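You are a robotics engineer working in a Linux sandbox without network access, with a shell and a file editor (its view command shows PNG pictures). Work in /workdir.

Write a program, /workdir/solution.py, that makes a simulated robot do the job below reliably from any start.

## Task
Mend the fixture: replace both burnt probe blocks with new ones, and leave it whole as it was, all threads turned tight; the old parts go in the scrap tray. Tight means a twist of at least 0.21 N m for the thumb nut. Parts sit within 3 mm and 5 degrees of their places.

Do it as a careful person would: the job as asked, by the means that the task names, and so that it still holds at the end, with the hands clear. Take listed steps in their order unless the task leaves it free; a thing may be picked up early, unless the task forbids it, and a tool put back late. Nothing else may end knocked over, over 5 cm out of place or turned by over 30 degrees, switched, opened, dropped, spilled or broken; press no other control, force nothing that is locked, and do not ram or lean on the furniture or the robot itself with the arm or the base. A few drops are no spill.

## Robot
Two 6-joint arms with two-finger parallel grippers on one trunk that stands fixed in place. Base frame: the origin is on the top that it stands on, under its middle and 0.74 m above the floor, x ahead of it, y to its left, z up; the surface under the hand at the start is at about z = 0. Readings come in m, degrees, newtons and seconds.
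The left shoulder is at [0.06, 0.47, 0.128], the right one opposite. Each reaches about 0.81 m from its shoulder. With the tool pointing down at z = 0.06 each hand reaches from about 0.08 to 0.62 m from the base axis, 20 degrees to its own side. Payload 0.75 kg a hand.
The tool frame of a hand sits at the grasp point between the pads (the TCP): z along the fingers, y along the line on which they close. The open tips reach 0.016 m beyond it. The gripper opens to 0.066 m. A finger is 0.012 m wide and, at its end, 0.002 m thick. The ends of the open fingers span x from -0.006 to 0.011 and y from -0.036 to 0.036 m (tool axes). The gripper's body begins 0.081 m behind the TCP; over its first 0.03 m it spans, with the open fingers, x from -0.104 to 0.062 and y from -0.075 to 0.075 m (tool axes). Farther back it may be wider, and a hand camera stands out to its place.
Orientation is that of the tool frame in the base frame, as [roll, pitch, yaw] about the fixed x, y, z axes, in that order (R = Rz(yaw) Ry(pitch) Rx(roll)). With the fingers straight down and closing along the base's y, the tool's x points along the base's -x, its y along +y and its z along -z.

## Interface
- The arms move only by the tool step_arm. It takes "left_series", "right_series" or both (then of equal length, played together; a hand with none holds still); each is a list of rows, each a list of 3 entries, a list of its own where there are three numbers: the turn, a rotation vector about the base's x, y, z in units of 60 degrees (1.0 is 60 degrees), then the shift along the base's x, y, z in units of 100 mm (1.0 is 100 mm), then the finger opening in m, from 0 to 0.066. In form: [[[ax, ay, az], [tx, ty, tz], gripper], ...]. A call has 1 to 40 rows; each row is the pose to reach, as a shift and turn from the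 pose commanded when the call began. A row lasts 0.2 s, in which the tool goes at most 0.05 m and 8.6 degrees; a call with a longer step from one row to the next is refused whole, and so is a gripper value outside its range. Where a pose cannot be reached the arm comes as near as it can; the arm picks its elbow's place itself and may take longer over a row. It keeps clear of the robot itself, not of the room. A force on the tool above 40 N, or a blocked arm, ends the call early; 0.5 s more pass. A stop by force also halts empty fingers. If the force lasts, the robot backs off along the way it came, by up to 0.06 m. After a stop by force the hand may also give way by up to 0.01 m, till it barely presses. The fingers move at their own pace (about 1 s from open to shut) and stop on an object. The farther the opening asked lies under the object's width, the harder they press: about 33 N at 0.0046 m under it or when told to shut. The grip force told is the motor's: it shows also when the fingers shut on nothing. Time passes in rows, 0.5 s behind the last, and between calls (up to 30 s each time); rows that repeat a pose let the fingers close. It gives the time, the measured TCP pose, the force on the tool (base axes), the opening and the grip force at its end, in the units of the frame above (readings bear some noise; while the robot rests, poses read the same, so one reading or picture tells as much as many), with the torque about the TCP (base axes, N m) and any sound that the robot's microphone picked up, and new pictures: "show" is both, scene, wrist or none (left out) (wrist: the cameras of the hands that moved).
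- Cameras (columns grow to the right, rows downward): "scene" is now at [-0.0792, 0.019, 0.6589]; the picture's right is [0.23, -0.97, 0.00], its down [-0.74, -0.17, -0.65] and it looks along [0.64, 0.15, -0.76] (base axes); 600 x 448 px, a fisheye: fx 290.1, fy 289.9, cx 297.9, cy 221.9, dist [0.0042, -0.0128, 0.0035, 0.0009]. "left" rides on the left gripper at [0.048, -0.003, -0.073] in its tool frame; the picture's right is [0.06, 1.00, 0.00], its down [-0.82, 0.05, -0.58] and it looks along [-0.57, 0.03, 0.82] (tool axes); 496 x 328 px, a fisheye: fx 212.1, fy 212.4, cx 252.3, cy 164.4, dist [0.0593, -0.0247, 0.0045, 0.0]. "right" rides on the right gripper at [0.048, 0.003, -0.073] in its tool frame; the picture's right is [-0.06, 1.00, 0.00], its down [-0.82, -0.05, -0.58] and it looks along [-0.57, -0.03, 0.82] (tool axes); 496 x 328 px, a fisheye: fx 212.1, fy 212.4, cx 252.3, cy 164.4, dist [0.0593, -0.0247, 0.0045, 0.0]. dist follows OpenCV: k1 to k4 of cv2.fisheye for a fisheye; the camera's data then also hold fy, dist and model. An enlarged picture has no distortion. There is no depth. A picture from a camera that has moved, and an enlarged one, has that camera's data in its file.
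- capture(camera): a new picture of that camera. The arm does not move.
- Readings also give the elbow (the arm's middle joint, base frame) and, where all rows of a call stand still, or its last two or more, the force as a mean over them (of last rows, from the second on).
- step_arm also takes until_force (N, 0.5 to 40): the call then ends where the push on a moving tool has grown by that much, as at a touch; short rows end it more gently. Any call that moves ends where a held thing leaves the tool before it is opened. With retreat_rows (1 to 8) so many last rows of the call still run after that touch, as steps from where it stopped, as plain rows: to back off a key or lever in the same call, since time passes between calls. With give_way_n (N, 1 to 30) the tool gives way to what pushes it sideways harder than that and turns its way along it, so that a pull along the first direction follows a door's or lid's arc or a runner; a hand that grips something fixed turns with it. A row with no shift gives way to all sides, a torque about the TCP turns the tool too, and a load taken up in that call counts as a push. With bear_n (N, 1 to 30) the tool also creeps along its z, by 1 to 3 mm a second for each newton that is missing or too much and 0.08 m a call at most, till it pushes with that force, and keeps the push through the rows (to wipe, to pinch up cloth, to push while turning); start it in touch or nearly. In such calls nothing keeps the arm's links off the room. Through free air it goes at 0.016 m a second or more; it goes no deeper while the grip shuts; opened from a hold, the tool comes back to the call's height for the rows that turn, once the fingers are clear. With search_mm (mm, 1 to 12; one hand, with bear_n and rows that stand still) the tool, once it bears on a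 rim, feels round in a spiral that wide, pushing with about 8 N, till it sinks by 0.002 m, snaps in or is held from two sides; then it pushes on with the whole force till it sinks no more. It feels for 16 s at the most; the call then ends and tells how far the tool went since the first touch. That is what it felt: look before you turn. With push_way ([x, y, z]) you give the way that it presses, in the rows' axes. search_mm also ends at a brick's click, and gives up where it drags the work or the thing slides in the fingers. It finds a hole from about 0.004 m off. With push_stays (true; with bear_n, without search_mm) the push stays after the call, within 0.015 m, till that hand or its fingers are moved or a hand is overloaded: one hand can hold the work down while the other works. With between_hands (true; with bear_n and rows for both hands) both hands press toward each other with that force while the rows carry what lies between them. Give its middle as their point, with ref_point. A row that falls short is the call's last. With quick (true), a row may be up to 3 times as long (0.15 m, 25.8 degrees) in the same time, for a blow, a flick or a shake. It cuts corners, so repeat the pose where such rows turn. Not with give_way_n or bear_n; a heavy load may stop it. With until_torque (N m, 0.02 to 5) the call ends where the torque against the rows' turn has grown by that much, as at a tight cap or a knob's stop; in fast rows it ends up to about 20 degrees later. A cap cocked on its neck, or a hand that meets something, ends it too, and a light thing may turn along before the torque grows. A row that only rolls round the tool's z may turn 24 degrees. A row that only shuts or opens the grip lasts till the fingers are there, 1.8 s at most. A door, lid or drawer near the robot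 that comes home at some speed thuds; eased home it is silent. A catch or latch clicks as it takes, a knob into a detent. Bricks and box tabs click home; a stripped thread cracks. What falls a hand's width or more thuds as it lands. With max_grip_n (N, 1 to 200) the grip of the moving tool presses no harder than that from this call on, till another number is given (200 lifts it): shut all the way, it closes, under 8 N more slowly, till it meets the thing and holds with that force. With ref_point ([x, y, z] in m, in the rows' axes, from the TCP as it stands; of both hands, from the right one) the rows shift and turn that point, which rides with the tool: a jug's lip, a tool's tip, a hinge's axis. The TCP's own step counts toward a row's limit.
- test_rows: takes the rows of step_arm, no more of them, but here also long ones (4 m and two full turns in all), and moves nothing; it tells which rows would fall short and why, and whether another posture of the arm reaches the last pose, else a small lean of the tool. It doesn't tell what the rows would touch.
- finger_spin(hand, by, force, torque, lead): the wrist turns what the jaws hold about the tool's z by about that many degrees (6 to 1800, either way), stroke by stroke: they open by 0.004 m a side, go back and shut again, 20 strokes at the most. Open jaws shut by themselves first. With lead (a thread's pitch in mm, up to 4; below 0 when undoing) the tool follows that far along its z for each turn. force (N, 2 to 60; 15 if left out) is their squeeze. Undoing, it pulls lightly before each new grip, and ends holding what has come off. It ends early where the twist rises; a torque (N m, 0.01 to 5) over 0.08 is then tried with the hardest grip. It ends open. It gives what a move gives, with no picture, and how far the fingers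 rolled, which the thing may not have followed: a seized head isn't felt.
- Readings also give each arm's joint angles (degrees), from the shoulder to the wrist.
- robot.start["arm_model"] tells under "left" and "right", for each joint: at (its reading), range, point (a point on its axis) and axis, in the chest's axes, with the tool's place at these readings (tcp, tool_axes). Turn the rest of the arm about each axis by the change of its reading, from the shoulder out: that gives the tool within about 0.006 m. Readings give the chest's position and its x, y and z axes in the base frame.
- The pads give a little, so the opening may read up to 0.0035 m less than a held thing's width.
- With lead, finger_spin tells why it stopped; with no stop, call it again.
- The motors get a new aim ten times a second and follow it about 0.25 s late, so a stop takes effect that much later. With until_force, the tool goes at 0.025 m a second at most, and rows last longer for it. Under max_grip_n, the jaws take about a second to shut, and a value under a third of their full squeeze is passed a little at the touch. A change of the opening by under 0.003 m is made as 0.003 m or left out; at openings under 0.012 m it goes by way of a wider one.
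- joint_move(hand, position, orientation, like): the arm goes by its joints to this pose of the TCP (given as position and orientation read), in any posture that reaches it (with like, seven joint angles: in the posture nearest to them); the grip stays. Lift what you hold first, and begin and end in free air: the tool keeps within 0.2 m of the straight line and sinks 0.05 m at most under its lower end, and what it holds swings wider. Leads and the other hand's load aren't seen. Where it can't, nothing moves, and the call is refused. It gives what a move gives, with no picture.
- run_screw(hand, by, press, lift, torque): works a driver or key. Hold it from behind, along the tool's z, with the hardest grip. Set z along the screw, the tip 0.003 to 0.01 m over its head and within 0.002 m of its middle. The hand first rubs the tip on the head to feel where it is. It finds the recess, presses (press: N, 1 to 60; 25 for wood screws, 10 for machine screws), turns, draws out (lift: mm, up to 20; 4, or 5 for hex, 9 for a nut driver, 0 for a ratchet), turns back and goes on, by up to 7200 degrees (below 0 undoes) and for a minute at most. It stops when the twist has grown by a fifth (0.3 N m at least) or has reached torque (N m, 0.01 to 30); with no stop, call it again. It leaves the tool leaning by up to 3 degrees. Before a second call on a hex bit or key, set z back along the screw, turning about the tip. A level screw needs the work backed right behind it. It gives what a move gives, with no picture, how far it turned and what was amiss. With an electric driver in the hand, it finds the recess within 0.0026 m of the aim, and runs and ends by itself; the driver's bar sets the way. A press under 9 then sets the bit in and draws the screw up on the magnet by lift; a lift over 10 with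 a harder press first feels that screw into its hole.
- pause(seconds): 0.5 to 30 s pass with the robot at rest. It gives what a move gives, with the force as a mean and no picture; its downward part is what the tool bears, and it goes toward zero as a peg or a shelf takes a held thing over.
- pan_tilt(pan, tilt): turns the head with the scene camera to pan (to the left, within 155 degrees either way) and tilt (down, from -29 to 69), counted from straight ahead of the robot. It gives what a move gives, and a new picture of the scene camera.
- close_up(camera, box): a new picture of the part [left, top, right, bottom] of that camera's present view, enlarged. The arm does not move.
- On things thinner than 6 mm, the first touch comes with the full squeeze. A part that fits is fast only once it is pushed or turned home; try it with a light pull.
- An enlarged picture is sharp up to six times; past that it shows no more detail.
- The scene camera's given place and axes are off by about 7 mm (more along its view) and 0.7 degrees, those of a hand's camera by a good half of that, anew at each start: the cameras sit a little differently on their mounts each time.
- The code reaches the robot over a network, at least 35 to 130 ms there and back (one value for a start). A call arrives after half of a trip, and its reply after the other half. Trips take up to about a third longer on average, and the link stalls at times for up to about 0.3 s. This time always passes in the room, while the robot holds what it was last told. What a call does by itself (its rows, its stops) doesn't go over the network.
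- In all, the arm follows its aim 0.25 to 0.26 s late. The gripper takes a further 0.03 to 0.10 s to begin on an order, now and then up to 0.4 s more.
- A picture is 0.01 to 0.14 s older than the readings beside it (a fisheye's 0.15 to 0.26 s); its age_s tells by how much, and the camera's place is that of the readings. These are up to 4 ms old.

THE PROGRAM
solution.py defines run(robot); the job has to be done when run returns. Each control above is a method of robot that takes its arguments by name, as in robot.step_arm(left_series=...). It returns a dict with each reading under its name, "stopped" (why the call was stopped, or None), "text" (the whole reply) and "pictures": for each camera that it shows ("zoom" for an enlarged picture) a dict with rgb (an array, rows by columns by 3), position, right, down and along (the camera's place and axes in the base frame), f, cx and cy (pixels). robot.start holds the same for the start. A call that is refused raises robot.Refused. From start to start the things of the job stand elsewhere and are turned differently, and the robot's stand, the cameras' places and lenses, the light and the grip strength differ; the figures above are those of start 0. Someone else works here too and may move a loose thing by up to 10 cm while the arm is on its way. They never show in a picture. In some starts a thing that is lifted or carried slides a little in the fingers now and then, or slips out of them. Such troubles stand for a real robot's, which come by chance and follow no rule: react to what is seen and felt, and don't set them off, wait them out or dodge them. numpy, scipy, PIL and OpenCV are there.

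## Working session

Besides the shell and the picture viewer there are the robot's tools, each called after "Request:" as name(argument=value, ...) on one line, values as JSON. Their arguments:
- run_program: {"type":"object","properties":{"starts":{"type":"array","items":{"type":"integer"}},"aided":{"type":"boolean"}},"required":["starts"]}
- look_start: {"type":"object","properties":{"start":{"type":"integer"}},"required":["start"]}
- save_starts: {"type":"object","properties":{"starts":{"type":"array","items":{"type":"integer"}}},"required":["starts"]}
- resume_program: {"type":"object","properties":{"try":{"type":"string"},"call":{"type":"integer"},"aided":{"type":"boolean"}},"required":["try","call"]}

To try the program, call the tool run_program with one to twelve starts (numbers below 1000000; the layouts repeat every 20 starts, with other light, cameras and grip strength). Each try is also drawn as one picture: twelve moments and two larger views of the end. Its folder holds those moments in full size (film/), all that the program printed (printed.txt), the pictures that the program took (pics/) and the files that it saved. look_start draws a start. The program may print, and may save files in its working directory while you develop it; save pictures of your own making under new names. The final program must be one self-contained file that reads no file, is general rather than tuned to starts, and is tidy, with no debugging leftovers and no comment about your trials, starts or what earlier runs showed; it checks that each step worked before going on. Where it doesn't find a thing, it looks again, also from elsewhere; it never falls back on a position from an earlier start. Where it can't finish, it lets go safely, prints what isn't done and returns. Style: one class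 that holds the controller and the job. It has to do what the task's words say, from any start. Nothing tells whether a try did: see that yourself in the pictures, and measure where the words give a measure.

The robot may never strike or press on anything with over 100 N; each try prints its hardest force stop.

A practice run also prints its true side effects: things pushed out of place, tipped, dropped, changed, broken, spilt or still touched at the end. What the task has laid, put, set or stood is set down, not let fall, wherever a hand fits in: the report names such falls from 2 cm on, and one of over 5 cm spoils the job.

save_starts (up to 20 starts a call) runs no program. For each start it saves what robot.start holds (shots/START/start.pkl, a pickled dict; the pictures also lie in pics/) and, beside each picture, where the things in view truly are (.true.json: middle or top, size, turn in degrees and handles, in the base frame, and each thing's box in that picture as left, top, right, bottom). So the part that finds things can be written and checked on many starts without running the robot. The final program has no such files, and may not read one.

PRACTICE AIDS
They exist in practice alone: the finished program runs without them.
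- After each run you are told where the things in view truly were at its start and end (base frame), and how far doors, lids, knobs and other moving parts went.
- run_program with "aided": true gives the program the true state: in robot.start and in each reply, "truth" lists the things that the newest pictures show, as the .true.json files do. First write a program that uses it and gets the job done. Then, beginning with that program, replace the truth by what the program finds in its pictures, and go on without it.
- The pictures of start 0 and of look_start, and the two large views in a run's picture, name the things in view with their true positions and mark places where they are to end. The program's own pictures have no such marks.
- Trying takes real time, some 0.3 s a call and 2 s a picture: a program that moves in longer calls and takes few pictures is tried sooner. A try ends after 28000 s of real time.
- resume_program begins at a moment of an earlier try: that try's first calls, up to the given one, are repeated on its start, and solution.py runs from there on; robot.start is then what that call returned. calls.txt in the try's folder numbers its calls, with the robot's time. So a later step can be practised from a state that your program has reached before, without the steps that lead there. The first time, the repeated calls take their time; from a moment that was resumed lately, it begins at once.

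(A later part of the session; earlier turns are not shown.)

View /tmp/m.png

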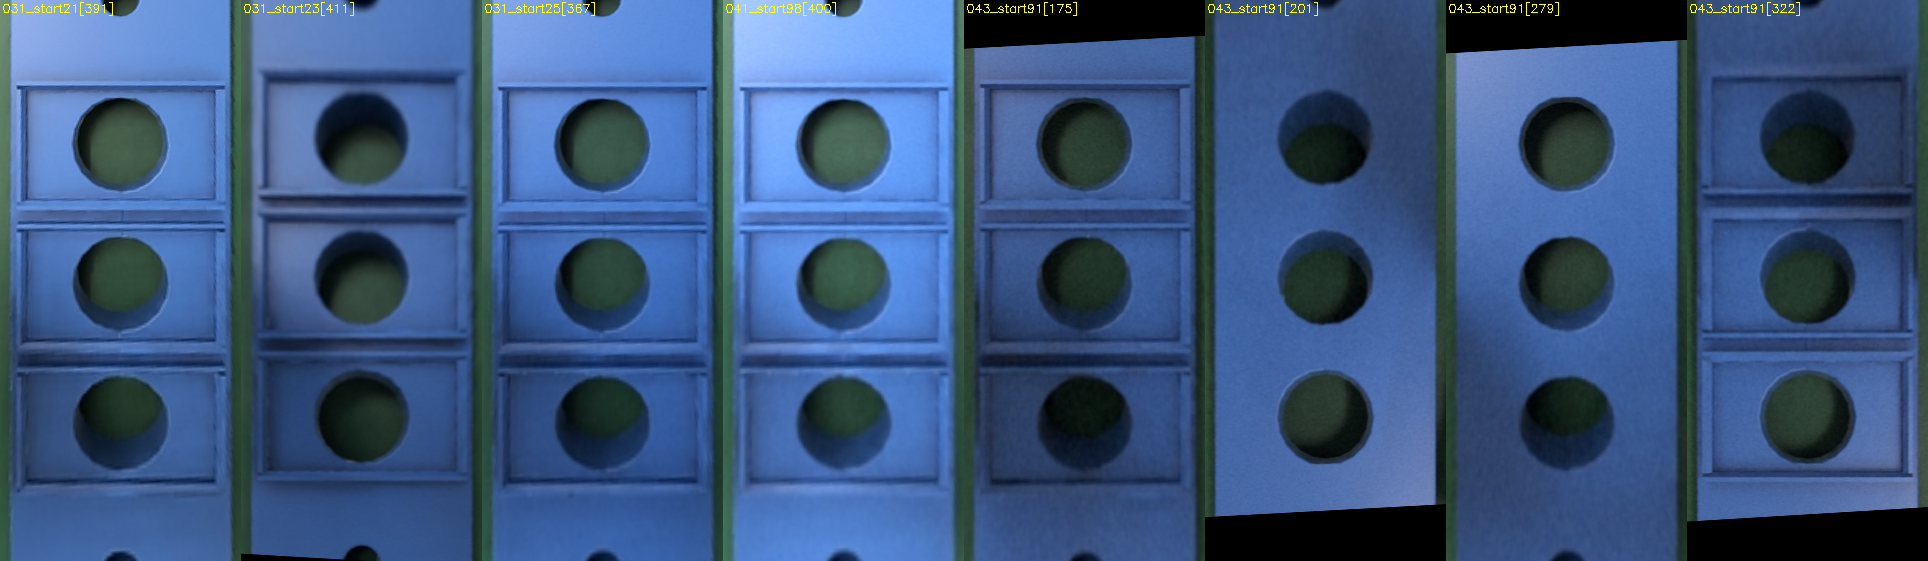

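```bash
cd /workdir; ls; wc -l dev/*.py | tail -30
```

```text
clean_039.py
dev
dev_old1
dev_old2
dev_old3
dev_old4
dev_old5
dev_old6
pics
runs
shots
solution.py
start0
tmp.py
tmp2.py
    42 dev/ctl.py
    21 dev/drops.py
     7 dev/edit.py
    13 dev/full.py
   123 dev/hooks.py
    34 dev/lib.py
    15 dev/mont.py
    13 dev/plot.py
    10 dev/stat.py
   170 dev/vis.py
    20 dev/x1.py
    18 dev/x10.py
    11 dev/x11.py
     8 dev/x12.py
    28 dev/x13.py
     2 dev/x14.py
    36 dev/x15.py
    12 dev/x16.py
     2 dev/x17.py
     6 dev/x18.py
     2 dev/x19.py
    35 dev/x2.py
    31 dev/x3.py
    16 dev/x4.py
    18 dev/x5.py
    11 dev/x6.py
    18 dev/x7.py
    14 dev/x8.py
    16 dev/x9.py
  2432 total
```

```bash
cd /workdir; cat dev/a_geom.py
```

```text
"""Mend the probe fixture: take it apart, swap the burnt probe blocks, and build it up again.

The arms are soft and their readings are off by some degrees, so every fine move is measured with
the hand's camera: edge models of the fingers, the fixture and the parts are fitted to its pictures.
Poses are 4 x 4 matrices, lengths are in metres.
"""
from collections import namedtuple
from functools import lru_cache
from itertools import product

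import cv2
import numpy as np
from numpy.linalg import inv, norm
from scipy.ndimage import gaussian_filter1d, uniform_filter1d
from scipy.optimize import least_squares
from scipy.spatial.transform import Rotation


# ---------------------------------------------------------------------------------------- geometry

def pose(position=(0, 0, 0), axes=None):
    T = np.eye(4)
    T[:3, 3] = position
    if axes is not None:
        T[:3, :3] = axes
    return T


def shift(x=0.0, y=0.0, z=0.0):
    return pose((x, y, z))


def spin(degrees):
    """A turn about z."""
    return twist([0, 0, 0, 0, 0, np.radians(degrees)])


def swing(degrees):
    """A turn about y."""
    return twist([0, 0, 0, 0, np.radians(degrees), 0])


def twist(v):
    return pose(v[:3], cv2.Rodrigues(np.array(v[3:], float))[0])


def untwist(T):
    return np.r_[T[:3, 3], Rotation.from_matrix(T[:3, :3]).as_rotvec()]


def gap(A, B):
    """The shift and the turn, in base axes, that take pose B to pose A."""
    return np.r_[A[:3, 3] - B[:3, 3], Rotation.from_matrix(A[:3, :3] @ B[:3, :3].T).as_rotvec()]


def distance(A, B):
    """How far apart two poses are, seen from above."""
    return norm(A[:2, 3] - B[:2, 3])


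def moved(T, v):
    return pose(T[:3, 3] + v[:3], twist(v)[:3, :3] @ T[:3, :3])


def at_height(T, z):
    return pose((T[0, 3], T[1, 3], z), T[:3, :3])


def level(T):
    """The upright pose with the same place and heading."""
    return pose(T[:3, 3]) @ spin(heading(T))


def apply(T, points):
    return np.asarray(points) @ T[:3, :3].T + T[:3, 3]


def heading(T):
    """The turn about the vertical, of a part that stands or a tool that points down."""
    return np.degrees(np.arctan2(-T[0, 1], T[1, 1]))


def lean(T):
    """Degrees by which a part is off upright."""
    return np.degrees(np.arccos(np.clip(T[2, 2], -1, 1)))


def pitch(T):
    """Degrees by which a tool is swung about its closing line, from pointing down."""
    return np.degrees(np.arctan2(T[2, 0], -T[2, 2]))


def wrap(degrees, period=360):
    return (degrees + period / 2) % period - period / 2


def grid(*axes):
    return np.stack(np.meshgrid(*axes, indexing="ij"), -1).reshape(-1, len(axes))


def span(limit, step):
    n = int(round(limit / step))
    return np.arange(-n, n + 1) * step


def twists(vectors):
    T = np.tile(np.eye(4), (len(vectors), 1, 1))
    T[:, :3, 3] = vectors[:, :3]
    T[:, :3, :3] = Rotation.from_rotvec(vectors[:, 3:]).as_matrix()
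    return T


def spread(mm, degrees):
    """Six standard deviations of a pose, from one or three in millimetres and in degrees."""
    return np.r_[np.ones(3) * mm / 1000, np.radians(np.ones(3) * degrees)]


# ------------------------------------------------------------------------------------------ shapes

def rect(size_x, size_y, x=0.0, y=0.0):
    return np.array([[-1, -1], [1, -1], [1, 1], [-1, 1]]) * [size_x / 2, size_y / 2] + [x, y]


def ring(diameter, x=0.0, y=0.0, sides=16):
    a = (np.arange(sides) + 0.5) * 2 * np.pi / sides
    return np.c_[np.cos(a), np.sin(a)] * diameter / 2 + [x, y]


def prism(outline, z0, z1, hue, holes=(), foot=True, upper=None):
    """A convex solid. One without a hue only hides things; without foot its lower edges aren't used."""
    n = len(outline)
    i = np.arange(n)
    j = (i + 1) % n
    low = np.c_[outline, np.full(n, z0)]
    high = np.c_[outline if upper is None else upper, np.full(n, z1)]
    normals = np.cross(low[j] - low, high - low)
    normals /= norm(normals, axis=1)[:, None]
    planes = np.r_[np.c_[normals, -(normals * low).sum(1)], [[0, 0, 1, -z1], [0, 0, -1, z0]]]
    edges = [np.c_[high, high[j], i, np.full(n, n)], np.c_[low, high, i, (i - 1) % n]]
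    if foot:
        edges.append(np.c_[low, low[j], i, np.full(n, n + 1)])
    return dict(hue=hue, planes=planes, edges=np.concatenate(edges), height=z1 - z0, thin=False, shiny=False,
                middle=(low + high).mean(0) / 2, holes=[np.c_[h, np.full(len(h), z1)] for h in holes])


def placed(solids, T):
    """The solids, moved by T."""
    back = inv(T)
    return [dict(s, planes=s["planes"] @ back, middle=apply(T, s["middle"]), holes=[apply(T, h) for h in s["holes"]],
                 edges=np.c_[apply(T, s["edges"][:, :3]), apply(T, s["edges"][:, 3:6]), s["edges"][:, 6:]])
            for s in solids]


def unseen(solids):
    return [dict(s, hue=None) for s in solids]


def corners(solids):
    return np.unique(np.concatenate([s["edges"][:, :6].reshape(-1, 3) for s in solids]), axis=0)


def resting(solids, T, point):
    """The pose, turned like T, in which solids stand on a point with their middle over it."""
    x, y, _ = apply(T, solids[0]["middle"])
    return pose(point - np.array([x, y, apply(T, corners(solids))[:, 2].min()])) @ T


def clearance(points, solids):
    """The least gap between some points and some solids; below zero where they cut."""
    return min((points @ s["planes"][:, :3].T + s["planes"][:, 3]).max(1).min() for s in solids)


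def walls(size_x, size_y, height):
    """The rim of a tray."""
    return [prism(outline, 0, height, None) for side in (-1, 1) for outline in (
        rect(0.006, size_y, x=side * (size_x / 2 - 0.003)), rect(size_x, 0.006, y=side * (size_y / 2 - 0.003)))]


def finger_tips(opening, length=0.024, margin=0.0):
    """The tapering ends of both fingers, in the tool frame."""
    solids = []
    for side in (-1, 1):
        cuts = []
        for back in (length, 0.0):
            x0, x1 = -0.0013 - 0.357 * back - margin, 0.0087 + 0.196 * back + margin
            y0, y1 = -0.00015 + 0.099 * back - margin, 0.00146 + 0.45 * back + margin
            cuts.append(rect(x1 - x0, y1 - y0, (x0 + x1) / 2, side * (opening + y0 + y1) / 2))
        solids.append(prism(cuts[0], TIP - length, TIP + margin, "dark", foot=False, upper=cuts[1]))
    return solids


def gripper(opening):
    """What the gripper hides from its own camera."""
    knuckles = [prism(rect(0.03, 0.07, 0.017, side * (opening / 2 + 0.041)), -0.055, -0.032, None)
                for side in (-1, 1)]
    return unseen(finger_tips(opening, 0.065, 0.0004)) + knuckles


@lru_cache
def hull_points(opening):
    """Points all over the fingers, the near face of the gripper's body and the wrist, in the tool frame."""
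    cuts = [corners(finger_tips(opening, length)) for length in np.arange(0.003, 0.075, 0.004)]
    body = grid(np.linspace(-0.104, 0.062, 12), np.linspace(-0.075, 0.075, 11), [-0.081])
    wrist = np.c_[ring(0.09, sides=8), np.full(8, -HAND)]
    return np.unique(np.concatenate(cuts + [body, wrist]), axis=0)


def finger_room(G, opening, solids):
    """The least gap between some solids and a gripper that comes to the pose G along its z."""
    points = hull_points(opening)
    return clearance(apply(G, np.r_[points, points - [0, 0, 0.035]]), solids)


HAND = 0.2                        # from the wrist to the TCP
TIP = 0.016                       # the finger tips lie this far beyond the TCP
TIPS = shift(0.0037, 0, TIP)      # their middle, in the tool frame
DOWN = np.diag([-1.0, 1, -1, 1])  # a tool that points down
STUDS = (-0.07, 0.07)             # along the fixture
POCKETS = (-0.034, 0.0, 0.034)
PITCH = 0.00125

BASE = ([prism(rect(0.11, 0.2), 0.0, 0.0295, "pale"), prism(rect(0.043, 0.099), 0.03, 0.038, "dark")]
        + [prism(ring(0.018, 0, y, 8), 0.03, 0.049, None) for y in STUDS]
        + [prism(ring(0.008, 0, y, 6), 0.049, 0.079, None) for y in STUDS])
WINDOWS = [ring(0.023, 0, y) for y in POCKETS]
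STUD_HOLES = [ring(0.009, 0, y, 8) for y in STUDS]
FLIP = shift(z=0.021) @ swing(180)  # turns a nut over, about the middle of its head


def nut_shape():
    hole = [ring(0.0088, sides=8)]
    head = prism(ring(0.0305, sides=12), 0.005, 0.016, "brass", hole)
    collar = prism(ring(0.018, sides=12), 0.016, 0.021, "brass", hole, foot=False)
    return [dict(head, shiny=True)] + placed([dict(collar, shiny=True, thin=True)], FLIP)


def block_shape(body_hue, pin_hue):
    pins = [prism(ring(0.0026, x, y, 6), 0.018, 0.038, pin_hue, foot=False, upper=ring(0.0018, x, y, 6))
            for x in (-0.008, 0, 0.008) for y in (-0.004, 0.004)]
    return [prism(rect(0.036, 0.024), 0, 0.018, body_hue)] + [dict(pin, thin=True) for pin in pins]


# Each part has its origin under its middle and is gripped across its x. Heights in the fixture: entry,
# where it first meets it; stop, where it comes to rest when put on; seat, where it belongs.
# hold is the height above its underside at which the finger tips take it.
KINDS = {
    "nut": dict(solids=nut_shape(), hue="gold", size=(0.03, 0.03, 0.016), period=30,
                entry=0.08, stop=0.0745, seat=0.067, hold=0.007, opening=0.044),
    "nest plate": dict(solids=[prism(rect(0.054, 0.176), 0, 0.010, "blue", WINDOWS + STUD_HOLES)],
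                       hue="blue", size=(0.054, 0.176, 0.010), period=180,
                       entry=0.08, stop=0.057, seat=0.057, hold=0.0015, opening=0.066),
    "guide plate": dict(solids=[prism(rect(0.05, 0.176), 0, 0.008, "gold", WINDOWS + STUD_HOLES)],
                        hue="gold", size=(0.05, 0.176, 0.008), period=180,
                        entry=0.08, stop=0.049, seat=0.049, hold=0.0015, opening=0.066),
    "block": dict(solids=block_shape("pale", "gold"), hue="pale", size=(0.036, 0.024, 0.018), period=180,
                  entry=0.049, stop=0.03, seat=0.03, hold=0.0095, opening=0.05),
    "burnt block": dict(solids=block_shape("brown", "black"), hue="brown", size=(0.036, 0.024, 0.018), period=180,
                        entry=0.049, stop=0.03, seat=0.03, hold=0.0115, opening=0.05),
}
SCRAP_TRAY = dict(solids=[prism(rect(0.112, 0.142), 0, 0.025, "red", foot=False, upper=rect(0.12, 0.15))],
                  kind="scrap tray", hue="red", size=(0.12, 0.15, 0.025))
BLOCK_TRAY = dict(hue="blue", size=(0.1, 0.15, 0.016))
TRAY_FLOOR = 0.004


# ---------------------------------------------------------------------------------------- pictures

def camera_pose(picture):
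    u, _, v = np.linalg.svd(np.array([picture["right"], picture["down"], picture["along"]]).T)
    return pose(picture["position"], u @ v)


def project(picture, points):
    """Pixels of points that are given in the camera's frame."""
    x, y, z = np.moveaxis(np.asarray(points, float), -1, 0)
    if "dist" in picture:
        r = np.hypot(x, y) + 1e-12
        angle = np.arctan2(r, z)
        scale = angle * np.polyval(np.r_[picture["dist"][::-1], 1], angle ** 2) / r
    else:
        scale = 1 / np.maximum(z, 1e-4)
    return np.stack([picture["cx"] + picture["f"] * scale * x,
                     picture["cy"] + picture.get("fy", picture["f"]) * scale * y], -1)


def ramp(x, zero, one):
    return np.clip((x - zero) / (one - zero), 0, 1)


def hue_map(rgb, hue):
    """How well each pixel suits a hue, from 0 to 1."""
    rgb = np.asarray(rgb, np.float32)
    r, g, b = np.moveaxis(np.log(rgb + 8), -1, 0)
    if hue == "blue":
        return ramp(b - g, 0.12, 0.3) * ramp(b - r, 0.3, 0.5)
    if hue == "gold":
        return ramp(g - b, 0.25, 0.45) * ramp(r - g, -0.25, -0.08)
    if hue == "brass":  # gold, or white with glare
        return np.maximum(hue_map(rgb, "gold"), ramp(rgb[..., 0], 225, 245))
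    if hue == "green":
        return ramp(g - r, 0.15, 0.3) * ramp(b - g, 0.08, -0.05)
    if hue == "red":
        return ramp(r - g, 0.55, 0.8) * ramp(g - b, 0.6, 0.4)
    if hue == "brown":
        return ramp(r - g, 0.08, 0.18) * ramp(r - g, 0.65, 0.5) * ramp(g - b, 0.02, 0.12) * ramp(g - b, 0.75, 0.55)
    if hue == "black":
        return ramp(rgb.mean(-1), 45, 25)
    if hue == "pale":
        return ramp(abs(r - g), 0.3, 0.18) * ramp(abs(b - g), 0.4, 0.27) * ramp(rgb.mean(-1), 45, 70)
    return ramp(rgb.mean(-1), 115, 90) * ramp(g - r, 0.33, 0.2) * ramp(b - r, 0.5, 0.35)


def pixels(image, uv):
    uv = uv.astype(np.float32)
    return cv2.remap(image, uv[..., 0], uv[..., 1], cv2.INTER_LINEAR)


def hidden(points, eye, solids):
    """Which points have a solid between them and the eye."""
    out = np.zeros(len(points), bool)
    for solid in solids:
        planes = solid["planes"]
        a = points @ planes[:, :3].T + planes[:, 3]
        b = planes[:, :3] @ eye + planes[:, 3]
        t = a / np.where(abs(a - b) < 1e-12, 1e-12, a - b)
        enter = np.where((a > 0) & (b <= 0), t, 0).max(1)
        leave = np.where((a <= 0) & (b > 0), t, 1).min(1)
        out |= ~((a > 0) & (b > 0)).any(1) & (enter < leave)
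    return out


def in_front(view, solids):
    """Solids that cover the same part of a view, but lie before all else."""
    eye = pose(view["camera"][:3, 3])
    return placed(solids, eye @ np.diag([0.1, 0.1, 0.1, 1]) @ inv(eye))


def edge_points(solid, eye, up, step):
    """Rows of point, tangent, inward direction and a flag that marks the outline."""
    edges, normals = solid["edges"], solid["planes"][:, :3]
    wall, other = edges[:, 6:].astype(int).T
    toward = eye - solid["middle"]
    facing = solid["planes"] @ np.r_[eye, 1] / norm(toward)
    shows, at_end = facing > 0, other >= len(facing) - 2
    outline = shows[wall] != shows[other]
    used = outline | (at_end & shows[other] & (facing[wall] * solid["height"] > 0.002))
    if solid["shiny"]:  # faces that mirror the mat don't stand out from it
        shows &= 2 * (normals @ toward) * (normals @ up) - toward @ up > -0.3 * norm(toward)
        used = np.where(at_end, shows[wall] != shows[other], outline)
    lines = [np.c_[edges[:, :6], -normals[np.where(shows[other], wall, other)], outline][used]]
    if shows[-2]:
        lines += [np.c_[h, np.roll(h, -1, 0), (h - h.mean(0)) / norm(h[0] - h.mean(0)), np.zeros(len(h))]
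                  for h in solid["holes"]]
    lines = np.concatenate(lines)
    way = lines[:, 3:6] - lines[:, :3]
    length, ray = norm(way, axis=1), eye - lines[:, :3]
    n = np.maximum(1, np.round(norm(np.cross(way, ray), axis=1) / norm(ray, axis=1) / step)).astype(int)
    k = np.repeat(np.arange(len(lines)), n)
    points = lines[k, :3] + way[k] * ((np.arange(len(k)) - (np.cumsum(n) - n)[k] + 0.5) / n[k])[:, None]
    return np.c_[points, way[k] / length[k, None], lines[k, 6:]]


def visible_edges(view, solids, T, step):
    """The edges of solids at pose T that a view shows: points, pixels, outward normals, hues and two flags."""
    M = inv(view["camera"]) @ T
    eye = inv(M)[:3, 3]
    rows, hues = [], []
    for solid in solids:
        if solid["hue"]:
            e = edge_points(solid, eye, T[2, :3], step)
            toward = eye - e[:, :3]
            near = e[:, :3] + 0.0008 * toward / norm(toward, axis=1)[:, None] + 0.0003 * e[:, 6:9]
            covered = hidden(near, eye, [s for s in solids if s is not solid])
            e = e[~covered & ~hidden(apply(T, near), view["camera"][:3, 3], view["screens"])]
            rows.append(np.c_[e, np.full(len(e), solid["thin"])])
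            hues += [solid["hue"]] * len(e)
    e, hues = np.concatenate(rows), np.array(hues)
    local = apply(M, e[:, :3])
    uv = project(view, local)
    along = project(view, apply(M, e[:, :3] + 1e-4 * e[:, 3:6])) - uv
    inward = project(view, apply(M, e[:, :3] + 1e-4 * e[:, 6:9])) - uv
    normal = along[:, ::-1] * [-1, 1] / (norm(along, axis=1)[:, None] + 1e-12)
    normal *= np.where((inward * normal).sum(1) > 0, -1, 1)[:, None]
    shown = (local[:, 2] > 0.01) & (uv > 4).all(1) & (uv < np.array(view["rgb"].shape[1::-1]) - 5).all(1)
    return e[shown, :3], uv[shown], normal[shown], hues[shown], e[shown, 9] > 0, e[shown, 10] > 0


def seek_edges(view, uv, normal, outline, hues, reach):
    """Search along the normals for edges with the right hue inside; gives offsets and scores."""
    s = span(reach + 5, 0.5)
    line = uv[:, None] + s[None, :, None] * normal[:, None]
    along = (normal[:, ::-1] * [-1, 1])[:, None]
    image = view["rgb"].astype(np.float32)
    profile = sum(pixels(image, line + k * along) for k in (-1, 0, 1)) / 3
    slope = 2 * norm(gaussian_filter1d(profile, 1.2, axis=1, order=1), axis=2)
    suits = np.zeros(slope.shape)
    for hue in set(hues):
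        suits[hues == hue] = hue_map(profile[hues == hue], hue)
    suits = uniform_filter1d(suits, 5, axis=1)
    inside = np.roll(suits, 5, 1)
    fall = np.maximum(inside - np.roll(suits, -5, 1), 0)
    gate = np.where(outline[:, None], np.maximum(fall, 0.15 * inside), (inside + fall) / 2)
    peak = (slope >= np.roll(slope, 1, 1)) & (slope > np.roll(slope, -1, 1)) & (slope > 4) & (abs(s) <= reach)
    score = peak * gate * slope / (slope + 12)
    i = np.arange(len(uv))
    j = np.clip((score * np.exp(-0.5 * (s / reach) ** 2)).argmax(1), 1, len(s) - 2)
    before, at, after = slope[i, j - 1], slope[i, j], slope[i, j + 1]
    return s[j] + 0.25 * np.clip((before - after) / np.minimum(before - 2 * at + after, -1e-6), -2, 2), score[i, j]


def outline_scores(view, solids, T, candidates, blur=3.0):
    """For candidate poses near T: how well the outline parts the solids' hue from its surroundings."""
    points, _, normal, hues, outline, _ = visible_edges(view, solids, T, 0.004)
    score = np.zeros(len(candidates))
    M = inv(view["camera"]) @ candidates
    for hue in set(hues[outline]):
        k = outline & (hues == hue)
        uv = project(view, points[k] @ M[:, :3, :3].transpose(0, 2, 1) + M[:, None, :3, 3])
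        suits = cv2.GaussianBlur(hue_map(view["rgb"], hue).astype(np.float32), (0, 0), blur)
        score += (pixels(suits, uv - 1.5 * blur * normal[k]) - pixels(suits, uv + 1.5 * blur * normal[k])).sum(1)
    return score / max(outline.sum(), 10)


# share: of the edge points, those that agree (thin pins may fail to show); merit: the same of all points,
# lower where they are few, and glaring pins count in part; information: how well the pose is known, in its own axes.
Fit = namedtuple("Fit", "pose share merit information")


def best(fits):
    return max(fits, key=lambda f: f.merit)


def fit(sights, prior, sigma, start=None, reach=12, step=0.003):
    """Fit one pose to the edges in sights, a list of (view, solids)."""
    T = prior if start is None else start
    stiffness = np.diag(sigma ** -2.0)
    for r in [reach * 0.55 ** k for k in range(8) if reach * 0.55 ** k > 2.6] + [2.5, 2.5]:
        found, scores, thick, glare = [], [], [], []
        for view, solids in sights:
            points, uv, normal, hues, outline, thin = visible_edges(view, solids, T, step)
            if len(points):
                offset, score = seek_edges(view, uv, normal, outline, hues, r)
                found.append((view, inv(view["camera"]), points, normal, (uv * normal).sum(1) + offset))
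                scores.append(score)
                thick.append(~thin)
                glare.append(thin * (hues == "gold") * hue_map(pixels(view["rgb"], uv[None])[0], "pale"))
        if sum(map(len, scores)) < 12:
            return Fit(T, 0.0, 0.0, np.zeros((6, 6)))
        scores, thick = np.concatenate(scores), np.concatenate(thick)

        def misses(at):
            return np.concatenate([(project(v, apply(back @ at, p)) * n).sum(1) - o for v, back, p, n, o in found])

        for scale in (r / 1.5, r / 2.5, r / 4):
            e = misses(T)
            J = np.stack([(misses(T @ twist(d)) - e) / 1e-5 for d in np.eye(6) * 1e-5], 1)
            weight = scores / (1 + (e / scale) ** 2) ** 2 / (2 * max(scale, 0.6)) ** 2
            information = J.T @ (J * weight[:, None])
            pull = J.T @ (weight * e) + stiffness @ untwist(inv(prior) @ T)
            T = T @ twist(-np.linalg.solve(information + stiffness, pull))
    agree = (abs(misses(T)) < 1.3) & (scores > 0.08)
    share = max(agree.mean(), agree[thick].sum() / max(thick.sum(), 30))
    return Fit(T, share, np.maximum(agree, 0.7 * np.concatenate(glare)).sum() / (len(agree) + 40), information)


def wrong_way_up(view, T):
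    """Whether a nut at T shows the other end: one is plain, on the other the collar's edge stands out."""
    eye = apply(inv(T), view["camera"][:3, 3])
    if abs(eye[2]) < 0.6 * norm(eye):
        return False
    spokes = ring(2, sides=48)[:, None] * np.arange(0.0065, 0.013, 0.0004)[:, None]
    spokes = apply(T if eye[2] > 0 else T @ FLIP, np.dstack([spokes, np.full(spokes.shape[:2], 0.016)]))
    light = pixels(view["rgb"], project(view, apply(inv(view["camera"]), spokes))).mean(2)
    light = uniform_filter1d(np.log(light + 20), 3, axis=0, mode="wrap")
    kinks = abs(light[:, :-6] + light[:, 6:] - 2 * light[:, 3:-3]).max(1)
    kinks[hidden(spokes[:, -1], view["camera"][:3, 3], view["screens"])] = 0
    return (np.percentile(kinks, 75) > 0.17) == (eye[2] > 0)


def silhouettes(view, hue):
    """Outlines of the patches of a hue in a picture. Pale ones are also split into warm and cold."""
    masks = [hue_map(view["rgb"], hue) > 0.5]
    if hue == "pale":
        red, _, blue = np.moveaxis(np.log(cv2.GaussianBlur(view["rgb"], (0, 0), 1) + 8.0), -1, 0)
        masks += [masks[0] & (red - blue + 0.2 * (red - 5) > cut) for cut in (-0.06, 0.0, 0.06, 0.12, 0.18)]
    found = []
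    for mask in masks:
        mask = cv2.morphologyEx(mask.astype(np.uint8), cv2.MORPH_OPEN, np.ones((5, 5), np.uint8))
        for contour in cv2.findContours(mask, cv2.RETR_LIST, cv2.CHAIN_APPROX_SIMPLE)[0]:
            reach = (contour[:, 0] @ ring(2).T).max(0)
            if cv2.contourArea(contour, True) < -150 and all(abs(reach - other).max() > 3 for other in found):
                found.append(reach)
    return found


def fill_silhouette(view, solid, reach, turns):
    """Place a solid, turned in given ways, so that it fills an outline; gives poses and misfits, the best first.

    The outline is given by how far it reaches in sixteen directions of an undistorted picture.
    """
    ways, camera = ring(2), view["camera"]
    points = (corners([solid]) - solid["middle"]) @ turns.transpose(0, 2, 1)
    uv, depth = np.tile(reach @ ways / 8, (len(turns), 1)), np.full(len(turns), 0.2)
    for _ in range(4):
        ray = np.c_[(uv - [view["cx"], view["cy"]]) / view["f"], np.ones(len(uv))]
        to_mat = (camera[2, 3] + points[..., 2].min(1)) / np.maximum(-ray @ camera[2, :3], 0.1)
        depth = np.minimum(np.maximum(depth, 0.1), to_mat)
        middles = ray * depth[:, None]
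        own = (project(view, points @ camera[:3, :3] + middles[:, None]) @ ways.T).max(1)
        uv, depth = uv + (reach - own) @ ways / 8, depth * own.mean(1) / reach.mean()
    poses = np.tile(np.eye(4), (len(turns), 1, 1))
    poses[:, :3, :3], poses[:, :3, 3] = turns, apply(camera, middles) - turns @ solid["middle"]
    misfit = np.sqrt(abs(reach - own) + 0.5).mean(1) + 10 * (poses[:, 2, 3] > 0.12)
    return poses[misfit.argsort()], np.sort(misfit)


def match_silhouettes(view, part, wanted):
    """For each patch of a part's colour in a wanted place: the best upright pose, and the best of any."""
    body, random = part["solids"][0], np.random.default_rng(0)
    turns = Rotation.from_quat(random.normal(size=(4000, 4))).as_matrix()
    faces = [(0, 0)] if "plate" in part["kind"] else [(0, 0), (90, 0), (-90, 0), (0, 90), (0, -90)]
    turns = turns[turns[:, 2, 2] > (-0.5 if "block" in part["kind"] else -0.1)]
    rough = [(*fill_silhouette(view, body, reach, turns[:400]), reach) for reach in silhouettes(view, part["hue"])]
    rough = sorted((entry for entry in rough if wanted(entry[0][0])), key=lambda entry: entry[1][0])
    for _, _, reach in rough[:8]:
        guesses = []
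        for face in faces:
            lying = Rotation.from_euler("xyz", [(*face, yaw) for yaw in range(0, 180, 12)], degrees=True)
            guesses += list(fill_silhouette(view, body, reach, lying.as_matrix())[0][:4])
        for T in fill_silhouette(view, body, reach, turns)[0][:20]:
            nearby = Rotation.from_rotvec(random.normal(0, 0.07, (80, 3))).as_matrix() @ T[:3, :3]
            guesses.append(fill_silhouette(view, body, reach, nearby)[0][0])
        sights = [(view, part["solids"])]
        yield (best(fit(sights, T, spread(10, [1, 1, 10]), reach=10, step=0.002) for T in guesses[:4]).pose,
               best(fit(sights, T, spread(10, 10), reach=10, step=0.002) for T in guesses).pose)


def plan_view(view, z):
    """The picture, laid onto the level z and sampled on MAP."""
    local = apply(inv(view["camera"]), np.dstack([MAP, np.full(MAP.shape[:2], z)]))
    return pixels(view["rgb"], np.where(local[..., 2:] > 0.01, project(view, local), -9))


CELL = 0.002
MAP = np.stack(np.meshgrid(np.arange(-0.2, 0.7, CELL), np.arange(-0.6, 0.6, CELL), indexing="ij"), -1)


def patches(view, hue, z, least, most, where=True):
    """Poses (x across, y along) of the patches of a hue on level z whose two sides lie between bounds."""
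    mask = np.uint8(where & (hue_map(plan_view(view, z), hue) > 0.5))
    out = []
    for contour in cv2.findContours(mask, cv2.RETR_EXTERNAL, cv2.CHAIN_APPROX_SIMPLE)[0]:
        (column, row), (wide, high), angle = cv2.minAreaRect(contour)
        sides = (np.sort([wide, high]) + 1) * CELL
        if all(sides > least) and all(sides < most):
            x, y = MAP[0, 0] + np.array([row, column]) * CELL
            out.append(shift(x, y) @ spin(wrap((0 if wide > high else 90) - angle, 180)))
    return out


def on_map(image, points):
    """The values that an image on MAP has at some points."""
    cells = np.round((np.asarray(points)[..., :2] - MAP[0, 0]) / CELL).astype(int)
    return image[tuple(np.moveaxis(np.clip(cells, 0, np.array(image.shape) - 1), -1, 0))]


def mark(mask, T, outline):
    """Fill an outline, given in the frame T, into a mask on MAP."""
    cells = (apply(T, np.c_[outline, np.zeros(len(outline))])[:, :2] - MAP[0, 0]) / CELL
    return cv2.fillPoly(mask, [np.round(cells[:, ::-1]).astype(np.int32)], 1)
```

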